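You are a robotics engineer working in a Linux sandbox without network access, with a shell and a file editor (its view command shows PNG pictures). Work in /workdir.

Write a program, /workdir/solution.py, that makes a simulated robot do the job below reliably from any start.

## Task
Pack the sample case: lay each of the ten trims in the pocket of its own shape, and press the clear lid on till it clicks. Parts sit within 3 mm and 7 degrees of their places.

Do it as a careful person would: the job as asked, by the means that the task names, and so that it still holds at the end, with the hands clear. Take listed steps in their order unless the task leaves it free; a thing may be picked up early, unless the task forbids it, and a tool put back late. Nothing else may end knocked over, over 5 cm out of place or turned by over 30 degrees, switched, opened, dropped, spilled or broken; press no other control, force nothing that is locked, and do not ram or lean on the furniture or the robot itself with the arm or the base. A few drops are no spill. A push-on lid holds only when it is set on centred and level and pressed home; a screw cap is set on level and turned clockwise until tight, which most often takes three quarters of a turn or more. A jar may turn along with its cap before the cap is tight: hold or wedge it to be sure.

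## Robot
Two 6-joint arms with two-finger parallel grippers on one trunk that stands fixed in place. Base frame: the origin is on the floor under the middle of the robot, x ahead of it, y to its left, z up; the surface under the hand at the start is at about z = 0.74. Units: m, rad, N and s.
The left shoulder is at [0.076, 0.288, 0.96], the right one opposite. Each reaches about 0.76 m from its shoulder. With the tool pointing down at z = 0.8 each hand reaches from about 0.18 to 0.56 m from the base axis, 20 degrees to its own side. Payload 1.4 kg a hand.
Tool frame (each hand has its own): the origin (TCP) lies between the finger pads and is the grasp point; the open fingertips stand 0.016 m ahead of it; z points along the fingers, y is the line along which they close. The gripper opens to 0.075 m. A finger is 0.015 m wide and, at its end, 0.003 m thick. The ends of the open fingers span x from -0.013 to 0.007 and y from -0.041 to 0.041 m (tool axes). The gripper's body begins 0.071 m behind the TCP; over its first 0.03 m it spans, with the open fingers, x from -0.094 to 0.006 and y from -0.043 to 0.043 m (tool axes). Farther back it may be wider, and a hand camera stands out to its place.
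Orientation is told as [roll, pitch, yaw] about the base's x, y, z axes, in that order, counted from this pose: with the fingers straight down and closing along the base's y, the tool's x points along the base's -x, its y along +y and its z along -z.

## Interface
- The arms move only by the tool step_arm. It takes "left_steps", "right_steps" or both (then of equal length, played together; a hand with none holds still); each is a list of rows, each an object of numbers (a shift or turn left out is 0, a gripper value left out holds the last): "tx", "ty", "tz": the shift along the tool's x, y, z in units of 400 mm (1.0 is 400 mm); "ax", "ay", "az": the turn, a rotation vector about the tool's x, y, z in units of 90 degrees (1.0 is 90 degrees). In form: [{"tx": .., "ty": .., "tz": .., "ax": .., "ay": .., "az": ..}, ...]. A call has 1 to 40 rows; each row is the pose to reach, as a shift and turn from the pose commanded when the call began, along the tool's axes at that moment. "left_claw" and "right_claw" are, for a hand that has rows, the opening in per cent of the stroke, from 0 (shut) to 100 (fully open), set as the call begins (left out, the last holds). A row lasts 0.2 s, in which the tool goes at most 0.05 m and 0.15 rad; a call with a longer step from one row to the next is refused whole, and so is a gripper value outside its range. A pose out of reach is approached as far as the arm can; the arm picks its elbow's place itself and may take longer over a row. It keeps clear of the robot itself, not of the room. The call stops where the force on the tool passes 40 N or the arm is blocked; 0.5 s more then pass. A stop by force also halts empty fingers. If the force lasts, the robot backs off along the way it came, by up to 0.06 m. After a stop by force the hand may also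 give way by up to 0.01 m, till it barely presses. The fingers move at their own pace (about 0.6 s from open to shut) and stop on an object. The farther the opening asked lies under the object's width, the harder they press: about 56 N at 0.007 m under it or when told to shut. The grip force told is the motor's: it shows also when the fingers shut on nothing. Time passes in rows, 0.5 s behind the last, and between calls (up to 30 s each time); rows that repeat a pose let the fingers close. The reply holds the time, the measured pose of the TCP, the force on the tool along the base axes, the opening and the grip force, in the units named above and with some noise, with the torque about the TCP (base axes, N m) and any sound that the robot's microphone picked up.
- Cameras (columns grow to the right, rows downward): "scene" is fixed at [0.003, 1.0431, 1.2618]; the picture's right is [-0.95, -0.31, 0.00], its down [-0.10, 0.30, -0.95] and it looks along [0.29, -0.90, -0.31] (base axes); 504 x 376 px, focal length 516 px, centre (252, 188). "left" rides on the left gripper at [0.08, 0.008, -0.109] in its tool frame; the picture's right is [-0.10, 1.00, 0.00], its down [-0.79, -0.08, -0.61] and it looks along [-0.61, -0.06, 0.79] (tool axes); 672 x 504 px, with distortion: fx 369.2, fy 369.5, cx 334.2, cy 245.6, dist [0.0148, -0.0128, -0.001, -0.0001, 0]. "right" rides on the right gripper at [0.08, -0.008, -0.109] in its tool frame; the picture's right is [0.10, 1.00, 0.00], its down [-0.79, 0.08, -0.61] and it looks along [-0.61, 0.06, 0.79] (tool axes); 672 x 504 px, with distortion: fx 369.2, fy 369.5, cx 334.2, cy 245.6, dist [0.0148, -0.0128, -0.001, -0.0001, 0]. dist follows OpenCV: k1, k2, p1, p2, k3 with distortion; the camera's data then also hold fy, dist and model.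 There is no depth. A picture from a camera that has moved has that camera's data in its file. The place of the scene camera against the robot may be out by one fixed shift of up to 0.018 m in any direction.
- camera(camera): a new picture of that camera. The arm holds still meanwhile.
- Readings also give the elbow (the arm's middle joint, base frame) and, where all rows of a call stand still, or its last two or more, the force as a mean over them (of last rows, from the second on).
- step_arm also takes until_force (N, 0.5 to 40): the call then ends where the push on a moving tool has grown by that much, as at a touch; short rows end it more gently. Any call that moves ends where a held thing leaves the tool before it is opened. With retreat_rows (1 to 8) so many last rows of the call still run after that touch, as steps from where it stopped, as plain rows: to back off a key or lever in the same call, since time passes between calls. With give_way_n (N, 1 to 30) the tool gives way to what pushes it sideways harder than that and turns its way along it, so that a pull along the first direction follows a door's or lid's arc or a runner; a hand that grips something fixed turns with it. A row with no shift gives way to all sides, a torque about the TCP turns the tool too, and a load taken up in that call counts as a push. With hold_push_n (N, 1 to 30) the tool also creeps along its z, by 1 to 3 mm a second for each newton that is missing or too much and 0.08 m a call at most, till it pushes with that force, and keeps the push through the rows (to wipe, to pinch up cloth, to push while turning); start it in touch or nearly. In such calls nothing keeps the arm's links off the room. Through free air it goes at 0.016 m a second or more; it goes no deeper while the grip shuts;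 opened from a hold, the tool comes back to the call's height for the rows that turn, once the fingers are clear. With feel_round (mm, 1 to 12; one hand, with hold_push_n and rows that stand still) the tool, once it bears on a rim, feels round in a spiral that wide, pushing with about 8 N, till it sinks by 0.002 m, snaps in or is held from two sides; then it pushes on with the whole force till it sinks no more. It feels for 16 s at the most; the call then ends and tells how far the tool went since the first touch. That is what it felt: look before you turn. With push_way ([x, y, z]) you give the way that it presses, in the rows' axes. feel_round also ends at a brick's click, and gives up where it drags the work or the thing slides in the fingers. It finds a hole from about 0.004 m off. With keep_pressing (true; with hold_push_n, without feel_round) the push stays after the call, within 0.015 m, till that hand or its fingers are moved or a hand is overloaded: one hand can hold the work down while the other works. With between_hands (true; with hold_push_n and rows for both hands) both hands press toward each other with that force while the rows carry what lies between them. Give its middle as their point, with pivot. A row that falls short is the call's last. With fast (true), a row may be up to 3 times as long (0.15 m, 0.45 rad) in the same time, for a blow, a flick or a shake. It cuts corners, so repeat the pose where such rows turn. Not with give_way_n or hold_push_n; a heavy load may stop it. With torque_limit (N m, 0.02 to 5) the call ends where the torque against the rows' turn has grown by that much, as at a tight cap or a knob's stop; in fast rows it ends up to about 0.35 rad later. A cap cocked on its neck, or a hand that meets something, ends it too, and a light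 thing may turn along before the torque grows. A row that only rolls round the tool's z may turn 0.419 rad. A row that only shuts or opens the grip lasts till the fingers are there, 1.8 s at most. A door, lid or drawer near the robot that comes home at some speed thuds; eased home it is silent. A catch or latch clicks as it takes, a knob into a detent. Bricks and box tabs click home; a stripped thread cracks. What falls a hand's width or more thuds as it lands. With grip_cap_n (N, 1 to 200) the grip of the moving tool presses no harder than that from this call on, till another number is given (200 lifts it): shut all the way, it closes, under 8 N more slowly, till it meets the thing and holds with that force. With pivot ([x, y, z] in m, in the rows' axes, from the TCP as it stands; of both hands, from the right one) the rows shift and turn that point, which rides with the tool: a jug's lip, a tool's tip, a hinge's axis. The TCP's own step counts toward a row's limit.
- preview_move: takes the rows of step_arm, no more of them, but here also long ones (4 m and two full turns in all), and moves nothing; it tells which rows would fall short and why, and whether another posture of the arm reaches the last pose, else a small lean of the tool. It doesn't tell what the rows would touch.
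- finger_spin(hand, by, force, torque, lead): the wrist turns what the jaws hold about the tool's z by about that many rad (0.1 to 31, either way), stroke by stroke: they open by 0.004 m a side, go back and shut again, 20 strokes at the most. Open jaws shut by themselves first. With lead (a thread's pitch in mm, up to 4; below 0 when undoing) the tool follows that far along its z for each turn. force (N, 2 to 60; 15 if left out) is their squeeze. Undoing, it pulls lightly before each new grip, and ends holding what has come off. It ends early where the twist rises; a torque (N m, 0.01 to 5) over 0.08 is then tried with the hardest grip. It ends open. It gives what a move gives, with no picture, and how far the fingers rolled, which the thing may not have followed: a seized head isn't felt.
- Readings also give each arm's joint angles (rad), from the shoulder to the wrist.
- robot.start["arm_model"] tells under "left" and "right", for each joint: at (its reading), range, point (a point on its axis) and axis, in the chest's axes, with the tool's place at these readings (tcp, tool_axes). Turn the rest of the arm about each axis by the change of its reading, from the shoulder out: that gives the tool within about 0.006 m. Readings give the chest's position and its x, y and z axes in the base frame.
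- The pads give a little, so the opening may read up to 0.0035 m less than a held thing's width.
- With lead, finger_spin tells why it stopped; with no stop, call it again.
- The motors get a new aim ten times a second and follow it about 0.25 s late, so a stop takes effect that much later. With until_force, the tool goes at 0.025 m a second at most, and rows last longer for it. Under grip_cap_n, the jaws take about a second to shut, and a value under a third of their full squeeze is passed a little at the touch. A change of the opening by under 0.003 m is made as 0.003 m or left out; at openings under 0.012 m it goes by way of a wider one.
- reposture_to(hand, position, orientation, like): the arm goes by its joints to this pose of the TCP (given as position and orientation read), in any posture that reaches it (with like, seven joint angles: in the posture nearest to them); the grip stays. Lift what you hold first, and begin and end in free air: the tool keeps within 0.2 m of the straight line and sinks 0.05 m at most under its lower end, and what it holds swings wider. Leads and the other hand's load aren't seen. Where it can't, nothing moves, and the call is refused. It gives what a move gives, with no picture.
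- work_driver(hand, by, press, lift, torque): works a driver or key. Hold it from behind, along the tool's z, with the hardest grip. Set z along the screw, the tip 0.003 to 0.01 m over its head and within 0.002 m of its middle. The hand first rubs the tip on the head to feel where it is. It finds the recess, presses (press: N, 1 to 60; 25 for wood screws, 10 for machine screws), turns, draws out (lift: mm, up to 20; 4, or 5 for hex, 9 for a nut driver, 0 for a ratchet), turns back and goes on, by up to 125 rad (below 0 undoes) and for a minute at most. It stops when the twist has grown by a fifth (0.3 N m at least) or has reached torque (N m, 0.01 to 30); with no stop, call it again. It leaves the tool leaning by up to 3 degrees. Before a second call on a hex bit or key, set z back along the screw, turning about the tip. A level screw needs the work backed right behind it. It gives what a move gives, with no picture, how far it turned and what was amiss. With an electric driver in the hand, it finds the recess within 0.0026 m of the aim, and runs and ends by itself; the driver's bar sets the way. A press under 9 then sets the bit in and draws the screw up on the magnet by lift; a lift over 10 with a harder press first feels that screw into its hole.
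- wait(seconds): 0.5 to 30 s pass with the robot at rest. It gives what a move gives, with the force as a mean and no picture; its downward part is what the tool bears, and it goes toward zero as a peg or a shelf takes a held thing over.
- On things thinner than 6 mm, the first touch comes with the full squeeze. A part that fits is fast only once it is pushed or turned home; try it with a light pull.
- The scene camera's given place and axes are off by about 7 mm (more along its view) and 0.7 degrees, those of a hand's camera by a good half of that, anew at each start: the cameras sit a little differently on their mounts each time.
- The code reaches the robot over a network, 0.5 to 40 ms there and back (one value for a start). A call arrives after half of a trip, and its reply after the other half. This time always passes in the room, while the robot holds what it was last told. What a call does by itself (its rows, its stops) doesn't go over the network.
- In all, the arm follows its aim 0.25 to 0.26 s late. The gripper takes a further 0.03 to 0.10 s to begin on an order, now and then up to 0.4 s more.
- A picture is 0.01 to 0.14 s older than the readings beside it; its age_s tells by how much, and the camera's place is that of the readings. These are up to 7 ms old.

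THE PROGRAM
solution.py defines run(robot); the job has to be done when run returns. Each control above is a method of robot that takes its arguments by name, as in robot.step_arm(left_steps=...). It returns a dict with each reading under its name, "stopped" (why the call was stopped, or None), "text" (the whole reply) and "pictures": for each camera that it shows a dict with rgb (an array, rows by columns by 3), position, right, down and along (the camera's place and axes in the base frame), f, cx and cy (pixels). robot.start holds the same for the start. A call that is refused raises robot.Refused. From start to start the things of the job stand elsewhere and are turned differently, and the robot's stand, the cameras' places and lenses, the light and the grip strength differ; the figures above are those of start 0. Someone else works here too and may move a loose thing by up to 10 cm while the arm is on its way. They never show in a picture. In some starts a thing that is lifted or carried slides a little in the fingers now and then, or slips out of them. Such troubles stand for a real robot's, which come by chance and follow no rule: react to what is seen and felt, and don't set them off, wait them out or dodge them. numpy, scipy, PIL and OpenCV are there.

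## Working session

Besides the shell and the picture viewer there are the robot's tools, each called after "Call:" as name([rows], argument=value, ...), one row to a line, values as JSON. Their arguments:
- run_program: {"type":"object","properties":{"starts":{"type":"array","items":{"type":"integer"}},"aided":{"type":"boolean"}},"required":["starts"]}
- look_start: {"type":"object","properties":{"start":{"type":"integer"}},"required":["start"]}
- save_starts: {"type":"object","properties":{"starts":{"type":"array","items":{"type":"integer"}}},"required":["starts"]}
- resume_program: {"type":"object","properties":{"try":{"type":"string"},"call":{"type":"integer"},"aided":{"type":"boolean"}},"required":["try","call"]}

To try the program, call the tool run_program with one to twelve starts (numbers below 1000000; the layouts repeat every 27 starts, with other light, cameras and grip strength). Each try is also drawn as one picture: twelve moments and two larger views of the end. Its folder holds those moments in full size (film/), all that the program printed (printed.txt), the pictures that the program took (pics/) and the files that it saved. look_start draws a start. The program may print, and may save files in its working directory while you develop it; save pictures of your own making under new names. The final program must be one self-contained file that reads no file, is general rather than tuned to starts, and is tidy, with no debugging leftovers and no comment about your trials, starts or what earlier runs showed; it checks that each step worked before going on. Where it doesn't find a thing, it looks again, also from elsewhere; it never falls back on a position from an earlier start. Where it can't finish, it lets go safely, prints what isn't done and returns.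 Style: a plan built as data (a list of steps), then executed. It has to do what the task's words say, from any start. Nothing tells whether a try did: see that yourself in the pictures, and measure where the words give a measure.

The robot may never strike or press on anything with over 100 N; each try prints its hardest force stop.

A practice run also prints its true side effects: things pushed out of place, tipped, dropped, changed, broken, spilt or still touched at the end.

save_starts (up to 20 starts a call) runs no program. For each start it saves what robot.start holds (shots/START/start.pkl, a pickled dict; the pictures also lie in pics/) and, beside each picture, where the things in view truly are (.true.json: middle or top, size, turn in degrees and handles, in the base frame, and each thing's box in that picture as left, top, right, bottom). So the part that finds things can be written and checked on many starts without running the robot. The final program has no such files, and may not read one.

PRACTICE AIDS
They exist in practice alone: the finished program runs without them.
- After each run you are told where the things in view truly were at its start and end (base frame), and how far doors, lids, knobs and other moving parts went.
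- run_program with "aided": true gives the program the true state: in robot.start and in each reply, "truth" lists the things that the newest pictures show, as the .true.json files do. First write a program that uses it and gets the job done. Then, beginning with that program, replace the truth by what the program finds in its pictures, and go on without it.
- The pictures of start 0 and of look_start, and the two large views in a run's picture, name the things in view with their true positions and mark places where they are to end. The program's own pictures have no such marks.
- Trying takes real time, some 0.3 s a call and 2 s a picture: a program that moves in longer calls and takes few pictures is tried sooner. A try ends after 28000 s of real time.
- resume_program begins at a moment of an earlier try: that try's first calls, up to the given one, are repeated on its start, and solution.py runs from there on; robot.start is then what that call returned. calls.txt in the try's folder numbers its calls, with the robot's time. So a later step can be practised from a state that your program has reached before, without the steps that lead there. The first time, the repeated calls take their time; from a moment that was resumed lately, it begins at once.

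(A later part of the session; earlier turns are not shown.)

```bash
cd /workdir; cat src/shapes.py src/find.py src/arm.py src/calib.py
```

```text
# ------------------------------------------------------- the things' shapes
# Outlines are in millimetres and run anticlockwise.


def rounded(corners, radius):
    corners = np.array(corners, float)
    points = []
    for i, (b, r) in enumerate(zip(corners, np.broadcast_to(radius, len(corners)))):
        u, v = corners[i - 1] - b, corners[(i + 1) % len(corners)] - b
        u, v = u / np.linalg.norm(u), v / np.linalg.norm(v)
        half = math.acos(u @ v) / 2
        centre = b + (u + v) / np.linalg.norm(u + v) * r / math.sin(half)
        spoke = b + u * r / math.tan(half) - centre
        sweep = math.pi - 2 * half
        points += [centre + rz(a)[:2, :2] @ spoke for a in np.linspace(0, sweep, 2 + int(sweep / 0.45))]
    return np.array(points)


def mirrored(right_half, radius):
    return rounded(list(right_half) + [(-x, y) for x, y in right_half[::-1] if x], radius)


def slot(x, y, w, h, radius=0.8):
    return mirrored([(w / 2, -h / 2), (w / 2, h / 2)], radius) + (x, y)


def arc(x, y, r, start, end, n):
    a = np.radians(np.linspace(start, end, n))
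    return np.c_[x + r * np.cos(a), y + r * np.sin(a)]


def ellipse(x, y, w, h):
    return arc(0, 0, 0.5, 0, 350, 36) * (w, h) + (x, y)


def arch(r, foot, corner):
    return np.r_[arc(0, -3, r, 0, 180, 19), arc(corner - r, foot + corner, corner, 180, 270, 5),
                 arc(r - corner, foot + corner, corner, 270, 360, 5)]


def hook_outline():
    return np.r_[arc(0, 13, 10, -66.4, 246.4, 31), [(-4, -12)], arc(-14, -14, 2, 90, 180, 5),
                 arc(-14, -22, 2, 180, 270, 5), arc(14, -22, 2, 270, 360, 5), arc(14, -14, 2, 0, 90, 5), [(4, -12)]]


@dataclass
class Shape:
    name: str
    pocket: tuple       # its place on the insert
    height: float
    tint: tuple         # against the insert's: log brightness, red over green, blue over green
    outline: np.ndarray
    holes: list
    grips: tuple        # direction of the closing line in degrees, and a point on it
    turns: tuple = (0,)     # the turns in degrees that leave it the same


TRIM_SHAPES = [
    Shape("strap buckle", (-100, 31), 12, (-1.1, 0.0, 0.07), mirrored([(15, -24), (17, -8), (17, 6), (12, 24)], 2),
          [slot(0, -18.5, 23, 4), slot(0, 18.5, 18, 4), slot(11.25, -0.5, 4.5, 13, 1.5), slot(-11.25, -0.5, 4.5, 13, 1.5)],
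          ((0, (0, -1)), (90, (0, 0)))),
    Shape("round ring", (-50, 31), 10, (-0.47, -0.86, 0.04), ellipse(0, 0, 34, 34), [ellipse(0, 0, 22, 22)],
          tuple((turn, (0, 0)) for turn in range(0, 180, 15)), tuple(range(0, 360, 15))),
    Shape("wedge cord lock", (0, 31), 13, (-0.52, -0.43, 0.67), mirrored([(13.5, -18), (7, 18)], 3),
          [ellipse(0, -6, 10, 10), slot(0, 9, 5, 8)], ((90, (0, 0)), (0, (0, -3)))),
    Shape("strap slider", (50, 31), 10, (0.19, -0.04, 0.06), slot(0, 0, 33, 24, 3),
          [slot(0, 5, 25, 6), slot(0, -5, 25, 6)], ((90, (0, 0)), (0, (0, 0))), (0, 180)),
    Shape("triangle ring", (100, 31), 10, (-0.26, 0.14, -0.98), mirrored([(20, -14), (0, 22)], 4.5),
          [mirrored([(11.55, -9), (0, 11.8)], 1.5)], ((90, (0, 1.6)), (29, (-3.1, -3.6)), (151, (3.1, -3.6)))),
    Shape("oval cord lock", (-100, -31), 13, (-0.67, 1.06, -0.03), ellipse(0, 0, 32, 19),
          [ellipse(6.5, 0, 6.5, 6.5), ellipse(-6.5, 0, 6.5, 6.5)], ((90, (0, 0)), (0, (0, 0))), (0, 180)),
    Shape("strap hook", (-50, -31), 10, (-0.36, 0.39, 0.73), hook_outline(), [slot(0, -18, 25, 5), ellipse(0, 13, 11, 11)],
          ((90, (0, -0.5)), (0, (0, -1)))),
    Shape("half-round ring", (0, -31), 10, (-0.47, 0.56, -0.76), arch(17, -14, 2), [arch(12, -9, 1.5)],
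          ((90, (0, 0)), (0, (0, -6)))),
    Shape("ladder lock", (50, -31), 10, (-0.15, -0.04, 0.12), mirrored([(16.5, -19), (16.5, 12), (8, 21)], 2),
          [slot(0, y, 25, 5) for y in (-12.5, -3.5, 5.5)], ((0, (0, 0)), (90, (0, 1)))),
    Shape("bell cord end", (100, -31), 14, (-0.61, -0.84, -0.46), mirrored([(10, -12), (9, 2), (4.5, 12)], 2),
          [ellipse(0, 5, 5, 5)], ((0, (0, -4)), (90, (0, 0)))),
]
HANDLE_SHAPE = Shape("lid", (0, 0), 48, (-0.97, -0.05, 0.17), slot(0, 0, 70, 16, 3), [],
                     ((90, (0, 0)), (0, (0, 0))), (0, 180))

# ------------------------------------------------------------------- finding


def rectified(view, seen, points, image):
    """The picture's values at points of a frame, and which of them it shows."""
    P = apply(seen, points)
    uv = view.project(P)
    shown = (sample(view.clear, uv, cv2.INTER_NEAREST) > 0) & (np.hypot(P[..., 0], P[..., 1]) < 1.3 * P[..., 2])
    return sample(image, uv), shown


def local_contrast(image, shown, fine, coarse):
    shown = shown.astype(np.float32)

    def mean(size):
        return cv2.GaussianBlur(image * shown, (0, 0), size) / (cv2.GaussianBlur(shown, (0, 0), size) + 1e-3)

    return (mean(fine) - mean(coarse)) * shown


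def fit_fingers(views, mount, width):
    """The camera's true place on the hand, from the fingers' outline in a set of pictures."""
    view = copy.copy(views[0])
    view.grey = np.mean([v.grey for v in views], 0)
    view.clear = np.ones_like(view.clear)
    edges = finger_edges(width)
    fit = fit_edges(view, inv(mount), lambda _: edges, (24, 16, 10, 6, 3, 2, 1.5, 1.5),
                    (0.005,) * 3 + (0.008,) * 3, signed=True, faint=2.0)
    return inv(fit.seen), fit


def masked(view, things):
    """A copy of a view that is blind where these parts, each with its pose in the camera's frame, stand."""
    view = copy.copy(view)
    view.clear = view.clear.copy()
    for part, seen in things:
        view.fill_hull(view.clear, apply(seen, block_corners(part.blocks[-1])), 0, 2)
    return view


def fit_case(view, seen, packed, sigma=(0.03,) * 3 + (0.08,) * 3):
    """Fits the case from a rough pose, leaving out what the packed trims hide."""
    prior, span = seen, float(np.clip(0.005 * view.focal[0] / max(seen[2, 3], 0.05), 6, 12))
    for reaches in ((span, 0.75 * span, 0.5 * span), (3, 2, 1.5)):
        shown = masked(view, [(part, seen @ seat) for part, seat in packed.items()])
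        fit = fit_edges(shown, seen, CASE.edges, reaches, sigma, prior, signed=True, faint=4.0)
        seen = fit.seen
    return fit


def search_case(view, centre, half, yaws, packed, cell=0.003):
    """Best fit of the case among the places where its pattern of pockets matches the picture."""
    image = np.log(cv2.GaussianBlur(view.grey, (0, 0), 1) + 10)
    tile = grid((0, 0, 0), (0.145, 0.145), cell)
    matches = []
    for rise in (-0.02, 0.0, 0.02):
        points = grid((*centre, TABLE + INSERT_TOP + rise), np.add(half, 0.145), cell)
        contrast = np.clip(local_contrast(*rectified(view, inv(view.camera), points, image), 0.7, 3), -0.25, 0.25)
        for yaw in yaws:
            local = tile @ rz(yaw)
            within = (np.abs(local[..., 0]) < 0.13) & (np.abs(local[..., 1]) < 0.067)
            pattern = local_contrast(CASE.brightness(local).astype(np.float32), within, 0.8, 3)
            _, score, _, (u, v) = cv2.minMaxLoc(cv2.matchTemplate(contrast, pattern, cv2.TM_CCORR))
            matches.append((score, flat(*points[v + len(tile) // 2, u + len(tile) // 2], yaw)))
    matches.sort(key=lambda match: -match[0])
    return max((fit_case(view, inv(view.camera) @ place, packed) for _, place in matches[:4]), key=lambda fit: fit.count)


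def median_tint(views, frame, points, white=False):
    samples = []
    for view in views:
        tint, shown = rectified(view, inv(view.camera) @ frame, points, view.tint)
        samples.append(tint[shown] - (view.white if white else 0))
    return np.median(np.vstack(samples), 0)


def likeness(tint, part):
    """From 0 to 1: how well colours agree with a part's, lit or shaded."""
    colour = np.array(part.shape.tint, np.float32)
    away = tint - colour
    hue = colour[1:] - (-0.04, 0.08)
    strength = float(np.linalg.norm(hue))
    hue /= strength
    along, across = away[..., 1:] @ hue, away[..., 1:] @ (-hue[1], hue[0])
    light = np.maximum(away[..., 0] - 0.25, 0) + np.maximum(-away[..., 0] - 0.35 - 0.6 * strength, 0)
    return np.exp(-0.5 * ((along / (0.08 + 0.3 * strength)) ** 2 + (across / (0.07 + 0.12 * strength)) ** 2
                          + (light / 0.2) ** 2)).astype(np.float32)


def colour_spots(view, part, count):
    """Points level with the part's top where a patch of its colour and size shows."""
    points = grid((0.48, 0, TABLE + part.height), (0.39, 0.57), 0.003)
    tint, shown = rectified(view, inv(view.camera), points, view.tint)
    size = np.abs(part.shape.outline).max(0).mean() / 3
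    score = local_contrast(likeness(tint - view.white, part), shown, 0.6 * size, 1.5 * size)
    peaks = np.argwhere((score == cv2.dilate(score, np.ones((9, 9)))) & (score > 0.04))
    return [points[tuple(peak)] for peak in sorted(peaks, key=lambda peak: -score[tuple(peak)])[:count]]


def match_outline(view, part, centre, count):
    """The likeliest places of a part whose top is near a point, by its silhouette."""
    half = round(np.linalg.norm(part.shape.outline, axis=1).max()) + 12
    points = grid(centre, (half + 16) / 1000, 0.001)
    tint, shown = rectified(view, inv(view.camera), points, view.tint)
    image = (likeness(tint - view.white, part) - 0.35) * shown
    _, foot, top = part.blocks[-1]
    sight = view.camera[:3, 3] - centre
    wall = np.clip(np.round(1000 * (top - foot) * sight[:2] / (sight[2] + top - foot)), -40, 40).astype(int)
    sweep = cv2.line(np.zeros((81, 81), np.uint8), (40, 40), (40 - wall).tolist(), 1)
    tile, matches = grid((0, 0, 0), half / 1000, 0.001), []
    for yaw in np.radians(np.arange(0, 360 / len(part.shape.turns), 7.5)):
        face = (part.stencil.depth(tile @ rz(yaw)) > 0).astype(np.uint8)
        body = cv2.dilate(face, sweep)
        pattern = np.where(body, 0.5 + 0.5 * face, -1.0 * cv2.dilate(body, np.ones((7, 7))))
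        _, score, _, (u, v) = cv2.minMaxLoc(cv2.matchTemplate(image.astype(np.float32), pattern.astype(np.float32),
                                                              cv2.TM_CCORR))
        matches.append((score, flat(*points[v + half, u + half] - (0, 0, top), yaw)))
    peaks = [match for i, match in enumerate(matches)
             if match[0] >= max(matches[i - 1][0], matches[(i + 1) % len(matches)][0])]
    return [place for _, place in sorted(peaks, key=lambda match: -match[0])[:count]]


def fit_part(view, part, place, sigma, edges_at=None):
    """Fits a part from a rough place in the base frame."""
    seen = inv(view.camera) @ place
    span = float(np.clip(0.004 * view.focal[0] / max(seen[2, 3], 0.05), 3, 10))
    fit = fit_edges(view, seen, edges_at or part.edges, (span, 0.7 * span, 0.5 * span, 2, 1.5, 1.5), sigma, faint=3.0)
    tint, shown = rectified(view, fit.seen, part.face, view.tint)
    colour = np.mean(likeness(tint[shown] - view.white, part)) if shown.any() else 0.0
    fit.score = fit.share * min(1.0, colour / 0.6)
    return fit


def in_view(view, part, place):
    """The share of a part's top that a picture would show."""
    return rectified(view, inv(view.camera) @ place, part.face, view.clear)[1].mean()


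def search_part(view, part, top, sigma):
    """The best fit of a part whose top is near a point."""
    return max((fit_part(view, part, place, sigma) for place in match_outline(view, part, top, 3)),
               key=lambda fit: fit.score)

# ---------------------------------------------------------------------- arms

# How far friction leaves each joint behind its command, and its link behind its motor.
BAND = np.array([0.0085, 0.024, 0.020, 0.019, 0.014, 0.016])
PLAY = np.array([0.0035, 0.0017, 0.0, 0.001, 0.002, 0.0015])
STIFFNESS = np.array([80.0, 80.0, 80.0, 10.0, 10.0, 10.0])
# An arm's errors: six joint offsets, the sag of three joints per N m, and its base's shift and tilt.
ERROR_MEAN = np.r_[np.zeros(6), 0.0008, 0.0009, 0.0087, np.zeros(4), -0.013]
ERROR_SIGMA = np.r_[0.01, 0.012, 0.012, 0.06, 0.04, 0.06, 0.0004, 0.0006, 0.002, 0.02, 0.01, 0.004, 0.007, 0.007]
ROW_SHIFT, ROW_TURN, MOST_ROWS, JOINT_MARGIN = 0.035, 0.12, 40, 0.05


class Setback(Exception):
    """Something did not go as planned; the step looks again and goes on from there."""


def loads(side, q):
    """Torque of the arm's own weight about each joint."""
    tool, points, axes = chain(side, q)
    centres = np.array([*(points[1:4] + points[2:5]) / 2, points[4], apply(tool, (-0.04, 0, -0.1))])
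    masses = np.triu(np.ones((6, 5)), -1) * (1.2, 1.0, 0.45, 0.4, 0.8)
    arms = masses @ centres - masses.sum(1, keepdims=True) * points
    return 9.81 * (arms[:, 0] * axes[:, 1] - arms[:, 1] * axes[:, 0])


def jacobian(side, q):
    tool, points, axes = chain(side, q)
    return np.c_[np.cross(axes, tool[:3, 3] - points), axes].T


@dataclass
class Posture:
    """What the motors tell of an arm."""
    side: str
    joints: np.ndarray
    lag: np.ndarray
    tool: np.ndarray


def joint_error(side, q, errors):
    J = jacobian(side, q)
    drift = J.T @ np.linalg.solve(J @ J.T + 1e-4 * np.eye(6), np.r_[errors[9:12], 0, 0, 0])
    return errors[:6] + np.r_[0, errors[6:9], 0, 0] * loads(side, q) + drift


def base_error(side, errors):
    base = shift(BASE_X, BASE_Y * SIDE[side], SHOULDER_Z)
    return base @ twist(np.r_[0, 0, 0, errors[12:], 0]) @ inv(base)


def true_tool(posture, errors):
    side, q = posture.side, posture.joints
    links = q + joint_error(side, q, errors) - PLAY * np.tanh(posture.lag / 0.005)
    return base_error(side, errors) @ forward(side, links) @ inv(forward(side, q)) @ posture.tool


def error_slopes(posture, tool):
    """How the tool's true shift and turn change with each of the arm's errors."""
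    side, q = posture.side, posture.joints
    J = jacobian(side, q)
    lever = tool[:3, 3] - (BASE_X, BASE_Y * SIDE[side], SHOULDER_Z)
    tilts = np.c_[np.cross(np.eye(3)[:2], lever), np.eye(3)[:2]].T
    return np.c_[J, (J * loads(side, q))[:, 1:4], np.eye(6)[:, :3], tilts]


class Arm:
    def __init__(self, robot, side):
        self.robot, self.side = robot, side
        self.reply = robot.start
        self.aim = read_pose(robot.start, side)
        self.aimed_joints = self.joints
        self.mount = inv(self.aim) @ camera_pose(robot.start["pictures"][side])
        self.eye = self.mount
        self.errors = ERROR_MEAN.copy()
        self.white = None
        self.clicked = False

    @property
    def joints(self):
        q = joints_from_reading(self.side, self.reply[self.side + "_joint angles"])
        miss = self.reply[self.side + "_position"] - forward(self.side, q)[:3, 3]
        J = jacobian(self.side, q)[:3]
        return q + J.T @ np.linalg.solve(J @ J.T + 0.01 * np.eye(3), miss)

    @property
    def width(self):
        return self.reply[self.side + "_width"]

    @property
    def holding(self):
        return self.width > 0.004 and self.reply[self.side + "_grasp_force"] > 10

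    @property
    def posture(self):
        q = self.joints
        return Posture(self.side, q, self.aimed_joints - q, forward(self.side, q))

    @property
    def tool(self):
        return true_tool(self.posture, self.errors)

    def tool_at(self, q):
        return base_error(self.side, self.errors) @ forward(self.side, q + joint_error(self.side, q, self.errors))

    def links(self, tool):
        """The true joint angles for a true pose, or None; a quick test of reach."""
        links = inverse(self.side, inv(base_error(self.side, self.errors)) @ tool, JOINT_MARGIN)
        return links if links is not None and links[2] + FORE_ANGLE > LEAST_BEND else None

    def solve(self, tool, margin=JOINT_MARGIN):
        """The joint readings that put the tool at a true pose, or None."""
        links = inverse(self.side, inv(base_error(self.side, self.errors)) @ tool, margin / 2)
        if links is None:
            return None
        q = links - self.errors[:6]
        for _ in range(40):
            miss = links - q - joint_error(self.side, q, self.errors)
            q = q + miss * min(1.0, 0.3 + 0.5 * abs(q[2] + FORE_ANGLE))
            if np.abs(miss).max() < 2e-4:
                within = np.all(q > JOINT_LOW + margin) and np.all(q < JOINT_HIGH - margin)
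                return q if within and q[2] + FORE_ANGLE > LEAST_BEND else None
        return None

    def play(self, path, opening=None, **options):
        """Commands the joint postures of a path, one a row, with more rows where a step is too long."""
        postures, q = [], self.aimed_joints
        for goal in path:
            reach = np.linalg.norm(jacobian(self.side, (q + goal) / 2).reshape(2, 3, 6) @ (goal - q), axis=1)
            rows = max(1, math.ceil(max(reach[0] / ROW_SHIFT, reach[1] / ROW_TURN, np.abs(goal - q).max() / 0.2)))
            postures += [q + (goal - q) * (i + 1) / rows for i in range(rows)]
            q = goal
        if opening is not None:
            options[self.side + "_claw"] = float(np.clip(100 * opening / FULL_OPEN, 0, 100))
        for first in range(0, len(postures), MOST_ROWS):
            self.send(postures[first:first + MOST_ROWS], options)

    def send(self, postures, options):
        units = np.repeat((0.4, math.pi / 2), 3)
        steps = [untwist(inv(self.aim) @ forward(self.side, q)) / units for q in postures]
        rows = [dict(zip(("tx", "ty", "tz", "ax", "ay", "az"), step.tolist())) for step in steps]
        if "fall short" in self.robot.preview_move(**{self.side + "_steps": rows})["text"]:
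            raise Setback("the way is out of reach")
        self.reply = self.robot.step_arm(**{self.side + "_steps": rows}, **options)
        self.clicked |= any(sound in str(self.reply.get("heard")) for sound in ("snap", "click"))
        if self.reply.get("heard"): dbg('HEARD', self.reply["heard"])
        self.aimed_joints = postures[-1]
        self.aim = forward(self.side, postures[-1])
        if self.reply["stopped"] or "out of reach" in self.reply["text"]:
            self.aimed_joints = self.joints
            self.aim = read_pose(self.reply, self.side)
            raise Setback(self.reply["stopped"] or "the arm fell short")

    def look(self):
        picture = self.robot.camera(camera=self.side)["pictures"][self.side]
        view = View(picture)
        view.posture, view.width = self.posture, self.width
        view.posture.tool = camera_pose(picture) @ inv(self.mount)
        return self.place_view(view)

    def place_view(self, view):
        """Gives a picture the camera's pose, colour balance and blind area as they are known by now."""
        view.camera, view.white = true_tool(view.posture, self.errors) @ self.eye, self.white
        view.clear[:] = 1
        hide_hand(view, self.eye, view.width)
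        return view


class Calibration:
    """Finds the arms' errors, and the case's place, from pictures of the case."""
    NOISE = np.repeat((0.0007, 0.003), 3)

    def __init__(self, arms):
        self.arms = arms
        self.sightings = []     # posture, the case in the tool's frame, index of the case's place
        self.places = []        # x, y and yaw of the case; a new one each time that it has been moved

    @property
    def case(self):
        x, y, yaw = self.places[-1]
        return flat(x, y, TABLE + INSERT_TOP, yaw)

    def add_case(self, view, seen):
        arm = self.arms[view.posture.side]
        found = arm.place_view(view).camera @ seen
        if self.places:
            errors, places, before = [a.errors for a in self.arms.values()], list(self.places), self.solve()
            self.sightings.append((view.posture, arm.eye @ seen, len(self.places) - 1))
            if self.solve() < before + 60:
                return
            self.sightings.pop()
            self.places = places
            for a, kept in zip(self.arms.values(), errors):
                a.errors = kept
        self.places.append(np.array([found[0, 3], found[1, 3], yaw_of(found)]))
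        self.sightings.append((view.posture, arm.eye @ seen, len(self.places) - 1))
        self.solve()

    def solve(self):
        """Least squares over everything seen so far; gives the misfit that is left."""
        n = len(ERROR_MEAN)
        columns = {side: slice(i * n, (i + 1) * n) for i, side in enumerate(self.arms)}
        size = 2 * n + 3 * len(self.places)
        for _ in range(6):
            rows, misses = [], []

            def note(miss, sigma, *blocks):
                row = np.zeros((len(miss), size))
                for where, block in blocks:
                    row[:, where] = block
                rows.append(row / np.reshape(sigma, (-1, 1)))
                misses.append(miss / sigma)

            for side, arm in self.arms.items():
                note(ERROR_MEAN - arm.errors, ERROR_SIGMA, (columns[side], np.eye(n)))
                ahead = tool_pose(0.38, BASE_Y * SIDE[side], 0.85)
                posture = Posture(side, inverse(side, ahead), np.zeros(6), ahead)
                tool = true_tool(posture, arm.errors)
                note((ahead - tool)[:3, 3], 0.002, (columns[side], error_slopes(posture, tool)[:3]))
            for posture, held, index in self.sightings:
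                x, y, yaw = self.places[index]
                tool = true_tool(posture, self.arms[posture.side].errors)
                told = flat(x, y, TABLE + INSERT_TOP, yaw) @ inv(held)
                by_place = np.c_[np.eye(6)[:, :2], (y - told[1, 3], told[0, 3] - x, 0, 0, 0, 1)]
                note(np.r_[told[:3, 3] - tool[:3, 3], rotvec(told[:3, :3] @ tool[:3, :3].T)], self.NOISE,
                     (columns[posture.side], error_slopes(posture, tool)),
                     (slice(2 * n + 3 * index, 2 * n + 3 * index + 3), -by_place))
            A, b = np.vstack(rows), np.concatenate(misses)
            step = np.linalg.solve(A.T @ A + 1e-3 * np.eye(size), A.T @ b)
            for side, arm in self.arms.items():
                arm.errors = arm.errors + step[columns[side]]
            self.places = [place + change for place, change in zip(self.places, step[2 * n:].reshape(-1, 3))]
            if np.abs(step).max() < 1e-3:
                break
        return float(np.sum((b - A @ step) ** 2))
```

```bash
cd /workdir; cat src/bench.py src/plan.py src/motion.py
```

```text
# ------------------------------------------------------------------ the bench


def disc(radius):
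    return cv2.getStructuringElement(cv2.MORPH_ELLIPSE, (2 * radius + 1,) * 2)


class Bench:
    """Where the case and the parts are, and how high everything else stands on the table."""
    CELL = 0.002
    POINTS = grid((0.45, 0, TABLE), (0.5, 0.7), CELL)
    LEVELS = (0.2, 0.16, 0.13, 0.1, 0.08, 0.06, 0.045, 0.035, 0.027, 0.02, 0.015, 0.01, 0.006, 0.0)
    TAPE = np.array([0.05, 0.0, -0.2])
    # Wood varies most in brightness, less in how deep its colour is, and least in hue.
    GRAIN = np.array([(1, 0, 0), (0, 0.55, 0.83), (0, -0.83, 0.55)]) / (0.8, 0.2, 0.05)

    def __init__(self):
        self.case = None
        self.loose = {}         # part: its place
        self.packed = {}        # part: its place in the case's frame
        self.corners = []       # points known to be on the table
        self.relief = np.where(self.POINTS[..., 0] < 0.24, 0.06, 0.3).astype(np.float32)

    @classmethod
    def cells(cls, P):
        return (P[..., :2] - cls.POINTS[0, 0, :2]) / cls.CELL

    def places(self):
        return {**self.loose, **{part: self.case @ seat for part, seat in self.packed.items()}}

    def blocks(self, without=()):
        """The corners of each known block in the base frame, but for the gripped blocks of some parts."""
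        things = [(CASE.blocks, self.case)]
        things += [(part.blocks[:-1] if part in without else part.blocks, place) for part, place in self.places().items()]
        return [apply(place, block_corners(block)) for blocks, place in things for block in blocks]

    def covered(self, eye):
        """The cells that known things hide from a point of view."""
        mask = np.zeros(self.relief.shape, np.uint8)
        for corners in self.blocks():
            shadow = cv2.convexHull(np.round(self.cells(toward(eye, corners, TABLE))).astype(np.int32))
            cv2.fillConvexPoly(mask, shadow, 1)
        return cv2.dilate(mask, disc(3))

    def carve(self, views):
        """Lowers the relief under every ray that reaches bare table, tape or a known thing."""
        middle = np.all(np.abs(self.POINTS[..., :2] - self.case[:2, 3] - (0.12, 0)) < 0.22, 2)
        wood = median_tint(views, np.eye(4), self.POINTS[middle & (self.covered(10 * UP) == 0)][::9], white=True)
        for view in views:
            eye = view.camera[:3, 3]
            tint, shown = rectified(view, inv(view.camera), self.POINTS, view.tint)
            away, to_tape = cv2.blur(tint, (3, 3)) - view.white - wood, self.TAPE - wood
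            mix = np.clip(away @ to_tape / (to_tape @ to_tape), 0, 1)[..., None]
            pale = (np.linalg.norm((away - mix * to_tape) * (0.2, 1, 1), axis=2) < 0.11) & (mix[..., 0] > 0.3)
            bare, known = (np.linalg.norm(away @ self.GRAIN, axis=2) < 1).astype(np.uint8), self.covered(eye)
            free = bare | known | pale & cv2.morphologyEx(bare | known, cv2.MORPH_CLOSE, disc(9))
            free = cv2.erode(cv2.morphologyEx(free, cv2.MORPH_CLOSE, disc(1)) * shown, disc(1))
            regions = cv2.connectedComponents(free)[1]
            free &= np.isin(regions, regions[known > 0])
            for level in self.LEVELS:
                scale = 1 - level / (eye[2] - TABLE)
                if scale > 0.1:
                    shrink = np.c_[np.eye(2) * scale, self.cells(eye) * (1 - scale)]
                    under = cv2.warpAffine(free, shrink, free.shape[::-1], flags=cv2.INTER_NEAREST) > 0
                    self.relief[under] = np.minimum(self.relief[under], level)

    def on_table(self, P):
        hull = cv2.convexHull(np.vstack(self.corners)[:, :2].astype(np.float32))
        return cv2.pointPolygonTest(hull, (float(P[0]), float(P[1])), True) > 0.01


class Terrain:
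    """Heights for planning, with a narrow and a wide margin round everything."""

    def __init__(self, bench, without=()):
        known = np.zeros_like(bench.relief)
        for corners in sorted(bench.blocks(without), key=lambda corners: corners[:, 2].max()):
            outline = cv2.convexHull(np.round(bench.cells(corners) * 16).astype(np.int32))
            cv2.fillConvexPoly(known, outline, float(corners[:, 2].max() - TABLE), shift=4)
        every = np.maximum(known, bench.relief)
        self.layers = np.dstack([cv2.dilate(known, disc(1)), cv2.dilate(bench.relief, disc(1)),
                                 cv2.dilate(every, disc(4)), cv2.dilate(every, disc(10))])

    def heights(self, P):
        """Over the table at these points: known things, unknown things, and all with 8 and 20 mm of margin."""
        u, v = np.clip(np.round(Bench.cells(P)).astype(int), 0, np.array(self.layers.shape[1::-1]) - 1).T
        return self.layers[v, u]

    def depths(self, P):
        """How deep the points reach into each of the four layers."""
        return (self.heights(P) + TABLE - P[:, 2:]).max(0)

# ------------------------------------------------------------------- planning

RELAY_COST, DRAG_COST = 2.5, 2.0
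LEANS = np.radians([0, 10, 20, 28, 35, 41, 46, 51, 56, 61, -12, -24, -36])
PAD = np.array([(x, 0, z) for z in np.arange(15.5, -25, -0.5)
                for x in np.arange(6, np.interp(-z, -FINGER[:, 0], FINGER[:, 1]), -0.5)]) / 1000


@dataclass(eq=False)
class Hold:
    """One way of holding a part."""
    arm: Arm
    grip: Grip
    lean: float
    tool: np.ndarray        # in the part's frame
    cost: float


@dataclass
class Move:
    """Take a part with a hold and set it down at a place; a seat is a place in the case's frame."""
    hold: Hold
    cost: float
    place: np.ndarray = None
    seat: np.ndarray = None


def holds_of(part, arms):
    holds = []
    for lean in LEANS:
        R = tool_pose(0, 0, 0, 0, lean)
        pad = apply(R, PAD)
        low = pad[:, 2].min()
        for grip in part.grips:
            touch = np.array([pad[pad[:, 2] < low + part.height - grip.middle[2], 0].mean(), 0, low])
            for quarter in (-0.5, 0.5):
                tool = flat(*grip.middle, grip.turn + quarter * math.pi) @ shift(*-touch) @ R
                holds += [Hold(arm, grip, lean, tool, 2 * lean ** 2 + grip.cost) for arm in arms]
    return holds


def clear_of_robot(side, P):
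    """Whether the hand's points keep off the robot's plinth and out of the other arm's parking place."""
    gap = np.maximum(P[:, ::2] - PLINTH, 0)
    return np.linalg.norm(gap, axis=1).min() > 0.018 and (P[:, 1] * SIDE[side]).min() > -0.3


def pose_cost(arm, tool, opening, terrain):
    """What it costs to land the hand at a pose; infinite where it is out of reach or would hit something."""
    links = arm.links(tool)
    if links is None:
        return math.inf
    hand = hand_surface(opening)
    P = apply(tool, hand)
    P[:, 2] -= 0.045 * np.maximum(-hand[:, 2], 0)
    known, unknown, near, _ = terrain.depths(P)
    if known > 0.0005 or unknown > 0.012 or not clear_of_robot(arm.side, P):
        return math.inf
    room = np.minimum(links - JOINT_LOW, JOINT_HIGH - links)
    return (300 * max(unknown, 0) + 30 * np.clip(near, 0, 0.02) + 4 * max(0.9 - links[2] - FORE_ANGLE, 0) ** 2
            + 8 * np.sum(np.maximum(0.25 - room, 0) ** 2) + 0.3 * links[4] ** 2)


def can_land(arm, tool, opening):
    postures = [arm.solve(shift(z=rise) @ tool) for rise in (0, 0.03)]
    return all(q is not None and clear_of_robot(arm.side, apply(forward(arm.side, q), hand_surface(opening)))
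               for q in postures)


class Planner:
    """Finds the next move for one part."""

    def __init__(self, bench, arms, part, failed=()):
        self.bench, self.arms, self.part, self.failed = bench, arms, part, failed
        self.terrain = Terrain(bench, [part])
        self.holds = [self.marked(hold) for hold in holds_of(part, arms)]
        self.finals = self.final_moves()

    def marked(self, hold):
        """A hold that is like one that has failed costs more."""
        hold.cost += sum(other.arm is hold.arm and apart(other.tool, hold.tool, 1.0) < 0.2 for other in self.failed)
        return hold

    def final_moves(self):
        moves = []
        for hold, seat in itertools.product(self.holds, self.part.seats):
            if abs(hold.lean) < 0.65 and hold.grip.firm:
                tool = shift(z=0.002) @ self.bench.case @ seat @ hold.tool
                cost = pose_cost(hold.arm, tool, hold.grip.release, self.terrain)
                if cost < math.inf and can_land(hold.arm, tool, hold.grip.opening):
                    moves.append(Move(hold, 2 * (cost + hold.cost), seat=seat))
        return sorted(moves, key=lambda move: move.cost)

    def takes(self, place):
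        """The holds that can take the part from a place, with their costs, the cheapest first."""
        costs = [(hold.cost + pose_cost(hold.arm, place @ hold.tool, hold.grip.opening, self.terrain), hold)
                 for hold in self.holds]
        return [(cost, hold) for cost, hold in sorted(costs, key=lambda pair: pair[0])
                if cost < math.inf and can_land(hold.arm, place @ hold.tool, hold.grip.opening)]

    def direct(self, place, limit=math.inf):
        """The cheapest move from a place straight to the seat, if one costs less than the limit."""
        best, tried = None, set()
        for move in self.finals:
            if move.cost >= limit:
                break
            hold = move.hold
            if hold not in tried:
                tried.add(hold)
                cost = move.cost + pose_cost(hold.arm, place @ hold.tool, hold.grip.opening, self.terrain)
                if cost < limit and can_land(hold.arm, place @ hold.tool, hold.grip.opening):
                    best, limit = Move(hold, cost, seat=move.seat), cost
        return best

    def bare_terrain(self):
        bench = copy.copy(self.bench)
        bench.loose = {part: place for part, place in bench.loose.items() if part is not self.part}
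        return Terrain(bench)

    def free_places(self, count):
        """Places spread over the bare table where the part would lie clear of everything."""
        bench, body = self.bench, self.part.body
        terrain, layer = self.bare_terrain(), 2 if self.part is LID else 3
        draws = np.random.default_rng(0).uniform((0.2, -0.35, -math.pi), (0.72, 0.35, math.pi), (20 * count, 3))
        places = (flat(x, y, TABLE, yaw) for x, y, yaw in draws if bench.on_table((x, y)))
        return itertools.islice((place for place in places if terrain.depths(apply(place, body))[layer] < 0.002), count)

    def relay(self, place, onward, limit=math.inf):
        """The cheapest move to a free place; onward(place, limit) tells the cost of what follows from there."""
        takes, best = self.takes(place)[:16], None
        for stop in self.free_places(500) if takes else ():
            way = 2 * np.linalg.norm((stop - place)[:2, 3])
            for cost, hold in takes:
                if cost + way >= limit:
                    break
                cost += way + pose_cost(hold.arm, stop @ hold.tool, hold.grip.opening, self.terrain)
                if cost < limit and can_land(hold.arm, stop @ hold.tool, hold.grip.opening):
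                    cost += onward(stop, limit - cost)
                    if cost < limit:
                        best, limit = Move(hold, cost, place=stop), cost
                    break
        return best

    def presses(self, place, arm, way):
        """Ways of setting the shut fingertips on the part so as to pull it in a direction."""
        part, own = self.part, way @ place[:3, :3]
        if part is LID:
            spot = own * np.min((part.PLATE.max(0) / 1000 - 0.03) / np.maximum(np.abs(own[:2]), 1e-6)) + UP * part.TOP
        else:
            spot = part.rim.mean(0) + UP * part.height
            spot -= own * 0.35 * np.max((spot - part.rim) @ own)
        x, y, _ = spot = apply(place, spot)
        radial = math.atan2(y - BASE_Y * SIDE[arm.side], x - BASE_X)
        for lean, roll in itertools.product(np.radians([20, 32, 40, 46, 51]), np.radians([0, -60, 60, -85, 85, -105, 105])):
            R = tool_pose(0, 0, 0, radial, lean) @ pose(rz(roll))
            tip = apply(R, (0, 0, TIP_AHEAD))
            tip[2] = apply(R, TIPS)[:, 2].min()
            yield self.marked(Hold(arm, None, lean, inv(place) @ shift(*spot - tip) @ R, lean ** 2))

    def drag(self, place, limit=math.inf):
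        """The cheapest way to pull the part along the table to where it can be taken."""
        terrain, best = self.bare_terrain(), None
        for arm, turn in itertools.product(self.arms, np.radians([0, -25, 25, -50, 50, -75, 75])):
            way = rz(math.atan2(BASE_Y * SIDE[arm.side] - place[1, 3], BASE_X - place[0, 3]) + turn)[:, 0]
            holds = [(hold.cost + pose_cost(arm, place @ hold.tool, 0.0, terrain), hold) for hold in self.presses(place, arm, way)]
            holds = [(cost, hold) for cost, hold in sorted(holds, key=lambda pair: pair[0])
                     if cost < limit and can_land(arm, place @ hold.tool, 0.0)][:4]
            for step in range(1, 16):
                stop = shift(*way * 0.01 * step) @ place
                holds = [(cost, hold) for cost, hold in holds if arm.solve(stop @ hold.tool) is not None
                         and pose_cost(arm, stop @ hold.tool, 0.0, terrain) < math.inf]
                if not holds or terrain.depths(apply(stop, self.part.body))[2 if step > 1 else 0] > 0.002:
                    break
                cost, hold = holds[0]
                cost += 0.03 * step + 0.3 * turn ** 2
                if step % 3 == 0 and cost < limit:
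                    cost += min([take for take, _ in self.takes(stop)] + [math.inf])
                    if cost < limit:
                        best, limit = Move(hold, cost, place=stop), cost
        return best

    def next_move(self, place):
        """Straight to the seat if that goes well; else by way of a place from which it does."""
        def onward(stop, limit):
            move = self.direct(stop, limit - RELAY_COST)
            return move.cost + RELAY_COST if move else math.inf

        move = self.direct(place)
        if not move or move.cost > RELAY_COST:
            move = self.relay(place, onward, move.cost if move else math.inf) or move
        effort = move.hold.cost + pose_cost(move.hold.arm, place @ move.hold.tool, move.hold.grip.opening,
                                            self.terrain) if move else math.inf
        if effort > DRAG_COST and place[2, 3] < TABLE + 0.005:
            move = self.drag(place, effort - DRAG_COST / 4) or move
        return move

    def make_room(self, place, others):
        """A move that takes the part out of the hands' way to some other places."""
        lanes = []
        for other in others:
            base = (BASE_X, math.copysign(BASE_Y, other[1, 3]))
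            heading = math.atan2(base[1] - other[1, 3], base[0] - other[0, 3])
            lanes.append(apply(flat(*other[:3, 3], heading), grid((0.07, 0, 0), (0.11, 0.06), 0.01).reshape(-1, 3)))
        lanes, half = np.vstack(lanes), np.abs(self.part.rim).max(0)[:2]

        def onward(stop, limit):
            blocked = np.all(np.abs(apply(inv(stop), lanes)[:, :2]) < half, 1).mean()
            move = self.direct(stop, limit - 100 * blocked)
            return move.cost + 100 * blocked if move else math.inf

        return self.relay(place, onward, onward(place, math.inf) - 1)

# --------------------------------------------------------------------- motion

PARK = np.array([0.8, -0.1, 0.0, -0.3, 0.0, 0.0])


def raised(side, q, rise):
    """The posture turned about the shoulder so that the hand is higher, and as level as before."""
    points = chain(side, q)[1]
    turn = math.atan2(rise, np.hypot(*(points[3] - points[1])[:2]))
    return np.clip(q + turn * np.array([0, -1, 0, 1, 0, 0]), JOINT_LOW + 0.03, JOINT_HIGH - 0.03)


def travel(arm, goal, heights, load=np.zeros((0, 3)), opening=None, rest=2):
    """Goes to a posture by the joints, high enough over the heights, with a load's points in the tool's frame."""
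    body = np.r_[hand_surface(max(arm.width, opening or 0)), load]
    start = arm.joints
    ends = np.array([arm.tool_at(q) for q in (start, goal)])
    steps = 2 + int(np.linalg.norm(np.diff([apply(T, body) for T in ends], axis=0), axis=2).max() / 0.025)
    line = np.linspace(start, goal, steps)
    rises = []
    for q in line:
        P = apply(arm.tool_at(q), body)
        rises.append(max(0.0, float(np.max(heights(P) + TABLE + 0.022 - P[:, 2]))))
    path = [raised(arm.side, q, max(rises[max(i - 1, 0):i + 2])) for i, q in enumerate(line)]
    arm.play(path + [goal] * (1 + rest), opening)


def pressing(side, q, force):
    """How far the commands must lie beyond a posture for the fingertips to exert a force."""
    tips = forward(side, q)[:3, 2] * TIP_AHEAD
    return jacobian(side, q).T @ np.r_[force, np.cross(tips, force)] / STIFFNESS


class Landing:
    """Brings the tool straight down to a pose. Friction leaves every joint behind its command, so each
    one is first set sliding the same way every time, and the lag that is left is learned and made up for."""
    MIDDLE, TOP, RUN_UP = 0.014, 0.03, 0.028

    def __init__(self, arm, goal):
        self.arm = arm
        self.way = np.where(self.joints(goal) >= self.joints(goal, 0.02), 1.0, -1.0)
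        self.lag = self.way * BAND

    def joints(self, tool, rise=0.0):
        q = self.arm.solve(shift(z=rise) @ tool, 0.03)
        if q is None:
            raise Setback("a pose is out of reach")
        return q

    def leave(self, rise=TOP):
        here = self.arm.tool
        self.arm.play([self.joints(here, rise * part) - self.lag * (np.abs(self.joints(here, rise) - self.arm.joints) > 0.015)
                       for part in (0.25, 0.5, 1.0, 1.0)])

    def go(self, goal, learn=True, opening=None):
        end, middle, top = (self.joints(goal, rise) + PLAY * self.way for rise in (0, self.MIDDLE, self.TOP))
        top = middle - self.way * np.maximum(np.abs(middle - top), self.RUN_UP)
        rows = [middle - self.lag * (np.abs(end - middle) > 0.01), top - self.lag, top - self.lag]
        rows += [q + self.lag for q in (*np.linspace(top, middle, 6), *np.linspace(middle, end, 6)[1:], end, end, end)]
        self.arm.play([np.clip(q, JOINT_LOW + 0.005, JOINT_HIGH - 0.005) for q in rows], opening)
        if learn:
            self.lag = self.way * np.clip(self.arm.posture.lag * self.way, 0, 3 * BAND)
        miss = self.arm.tool[:3, 3] - goal[:3, 3]
        keep('landing', side=self.arm.side, goal=goal, end=end, top=top, way=self.way, lag=self.arm.posture.lag, q=self.arm.joints, miss=miss, learn=learn)
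        dbg('  landed', np.round(miss * 1e3, 1), 'dq', np.round((self.arm.joints - end) * 1e3), 'lag', np.round(self.arm.posture.lag * 1e3))
        return miss

    def pull(self, start, way, force):
        """Presses down with the fingertips and draws them along a level way."""
        side, length = self.arm.side, np.linalg.norm(way)
        path = np.array([self.joints(shift(*way * s) @ start) for s in np.linspace(0, 1, 2 + int(length / 0.006))])
        lag = BAND * np.clip((path[-1] - path[0]) / 0.05, -1, 1)
        rows = [path[0] + pressing(side, path[0], -UP * force * s) for s in (0.4, 0.7, 1, 1, 1)]
        rows += [q + lag + pressing(side, q, force * (0.4 * way / length - UP)) for q in path]
        rows += [path[-1] + pressing(side, path[-1], -UP * force * s) for s in (0.7, 0.35, 0)]
        self.arm.play(rows + [raised(side, path[-1], rise) for rise in (0.02, 0.04, 0.06, 0.08, 0.08)])

    def press(self, most):
        """Pushes straight down, harder by steps, till a click is heard or the force is too much; then eases off."""
        arm, start, depth = self.arm, self.arm.tool, 0.0
        while depth < 0.15 and not arm.clicked and arm.reply[arm.side + "_contact_force"][2] < most:
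            depth += 0.012 if arm.reply[arm.side + "_contact_force"][2] < most - 12 else 0.006
            arm.play([self.joints(start, -depth) + self.lag] * 2)
            dbg('  press', depth, arm.reply[arm.side + "_contact_force"], arm.clicked)
        arm.play([self.joints(start, -depth * s) for s in (0.8, 0.6, 0.4, 0.2, 0, 0)])
```

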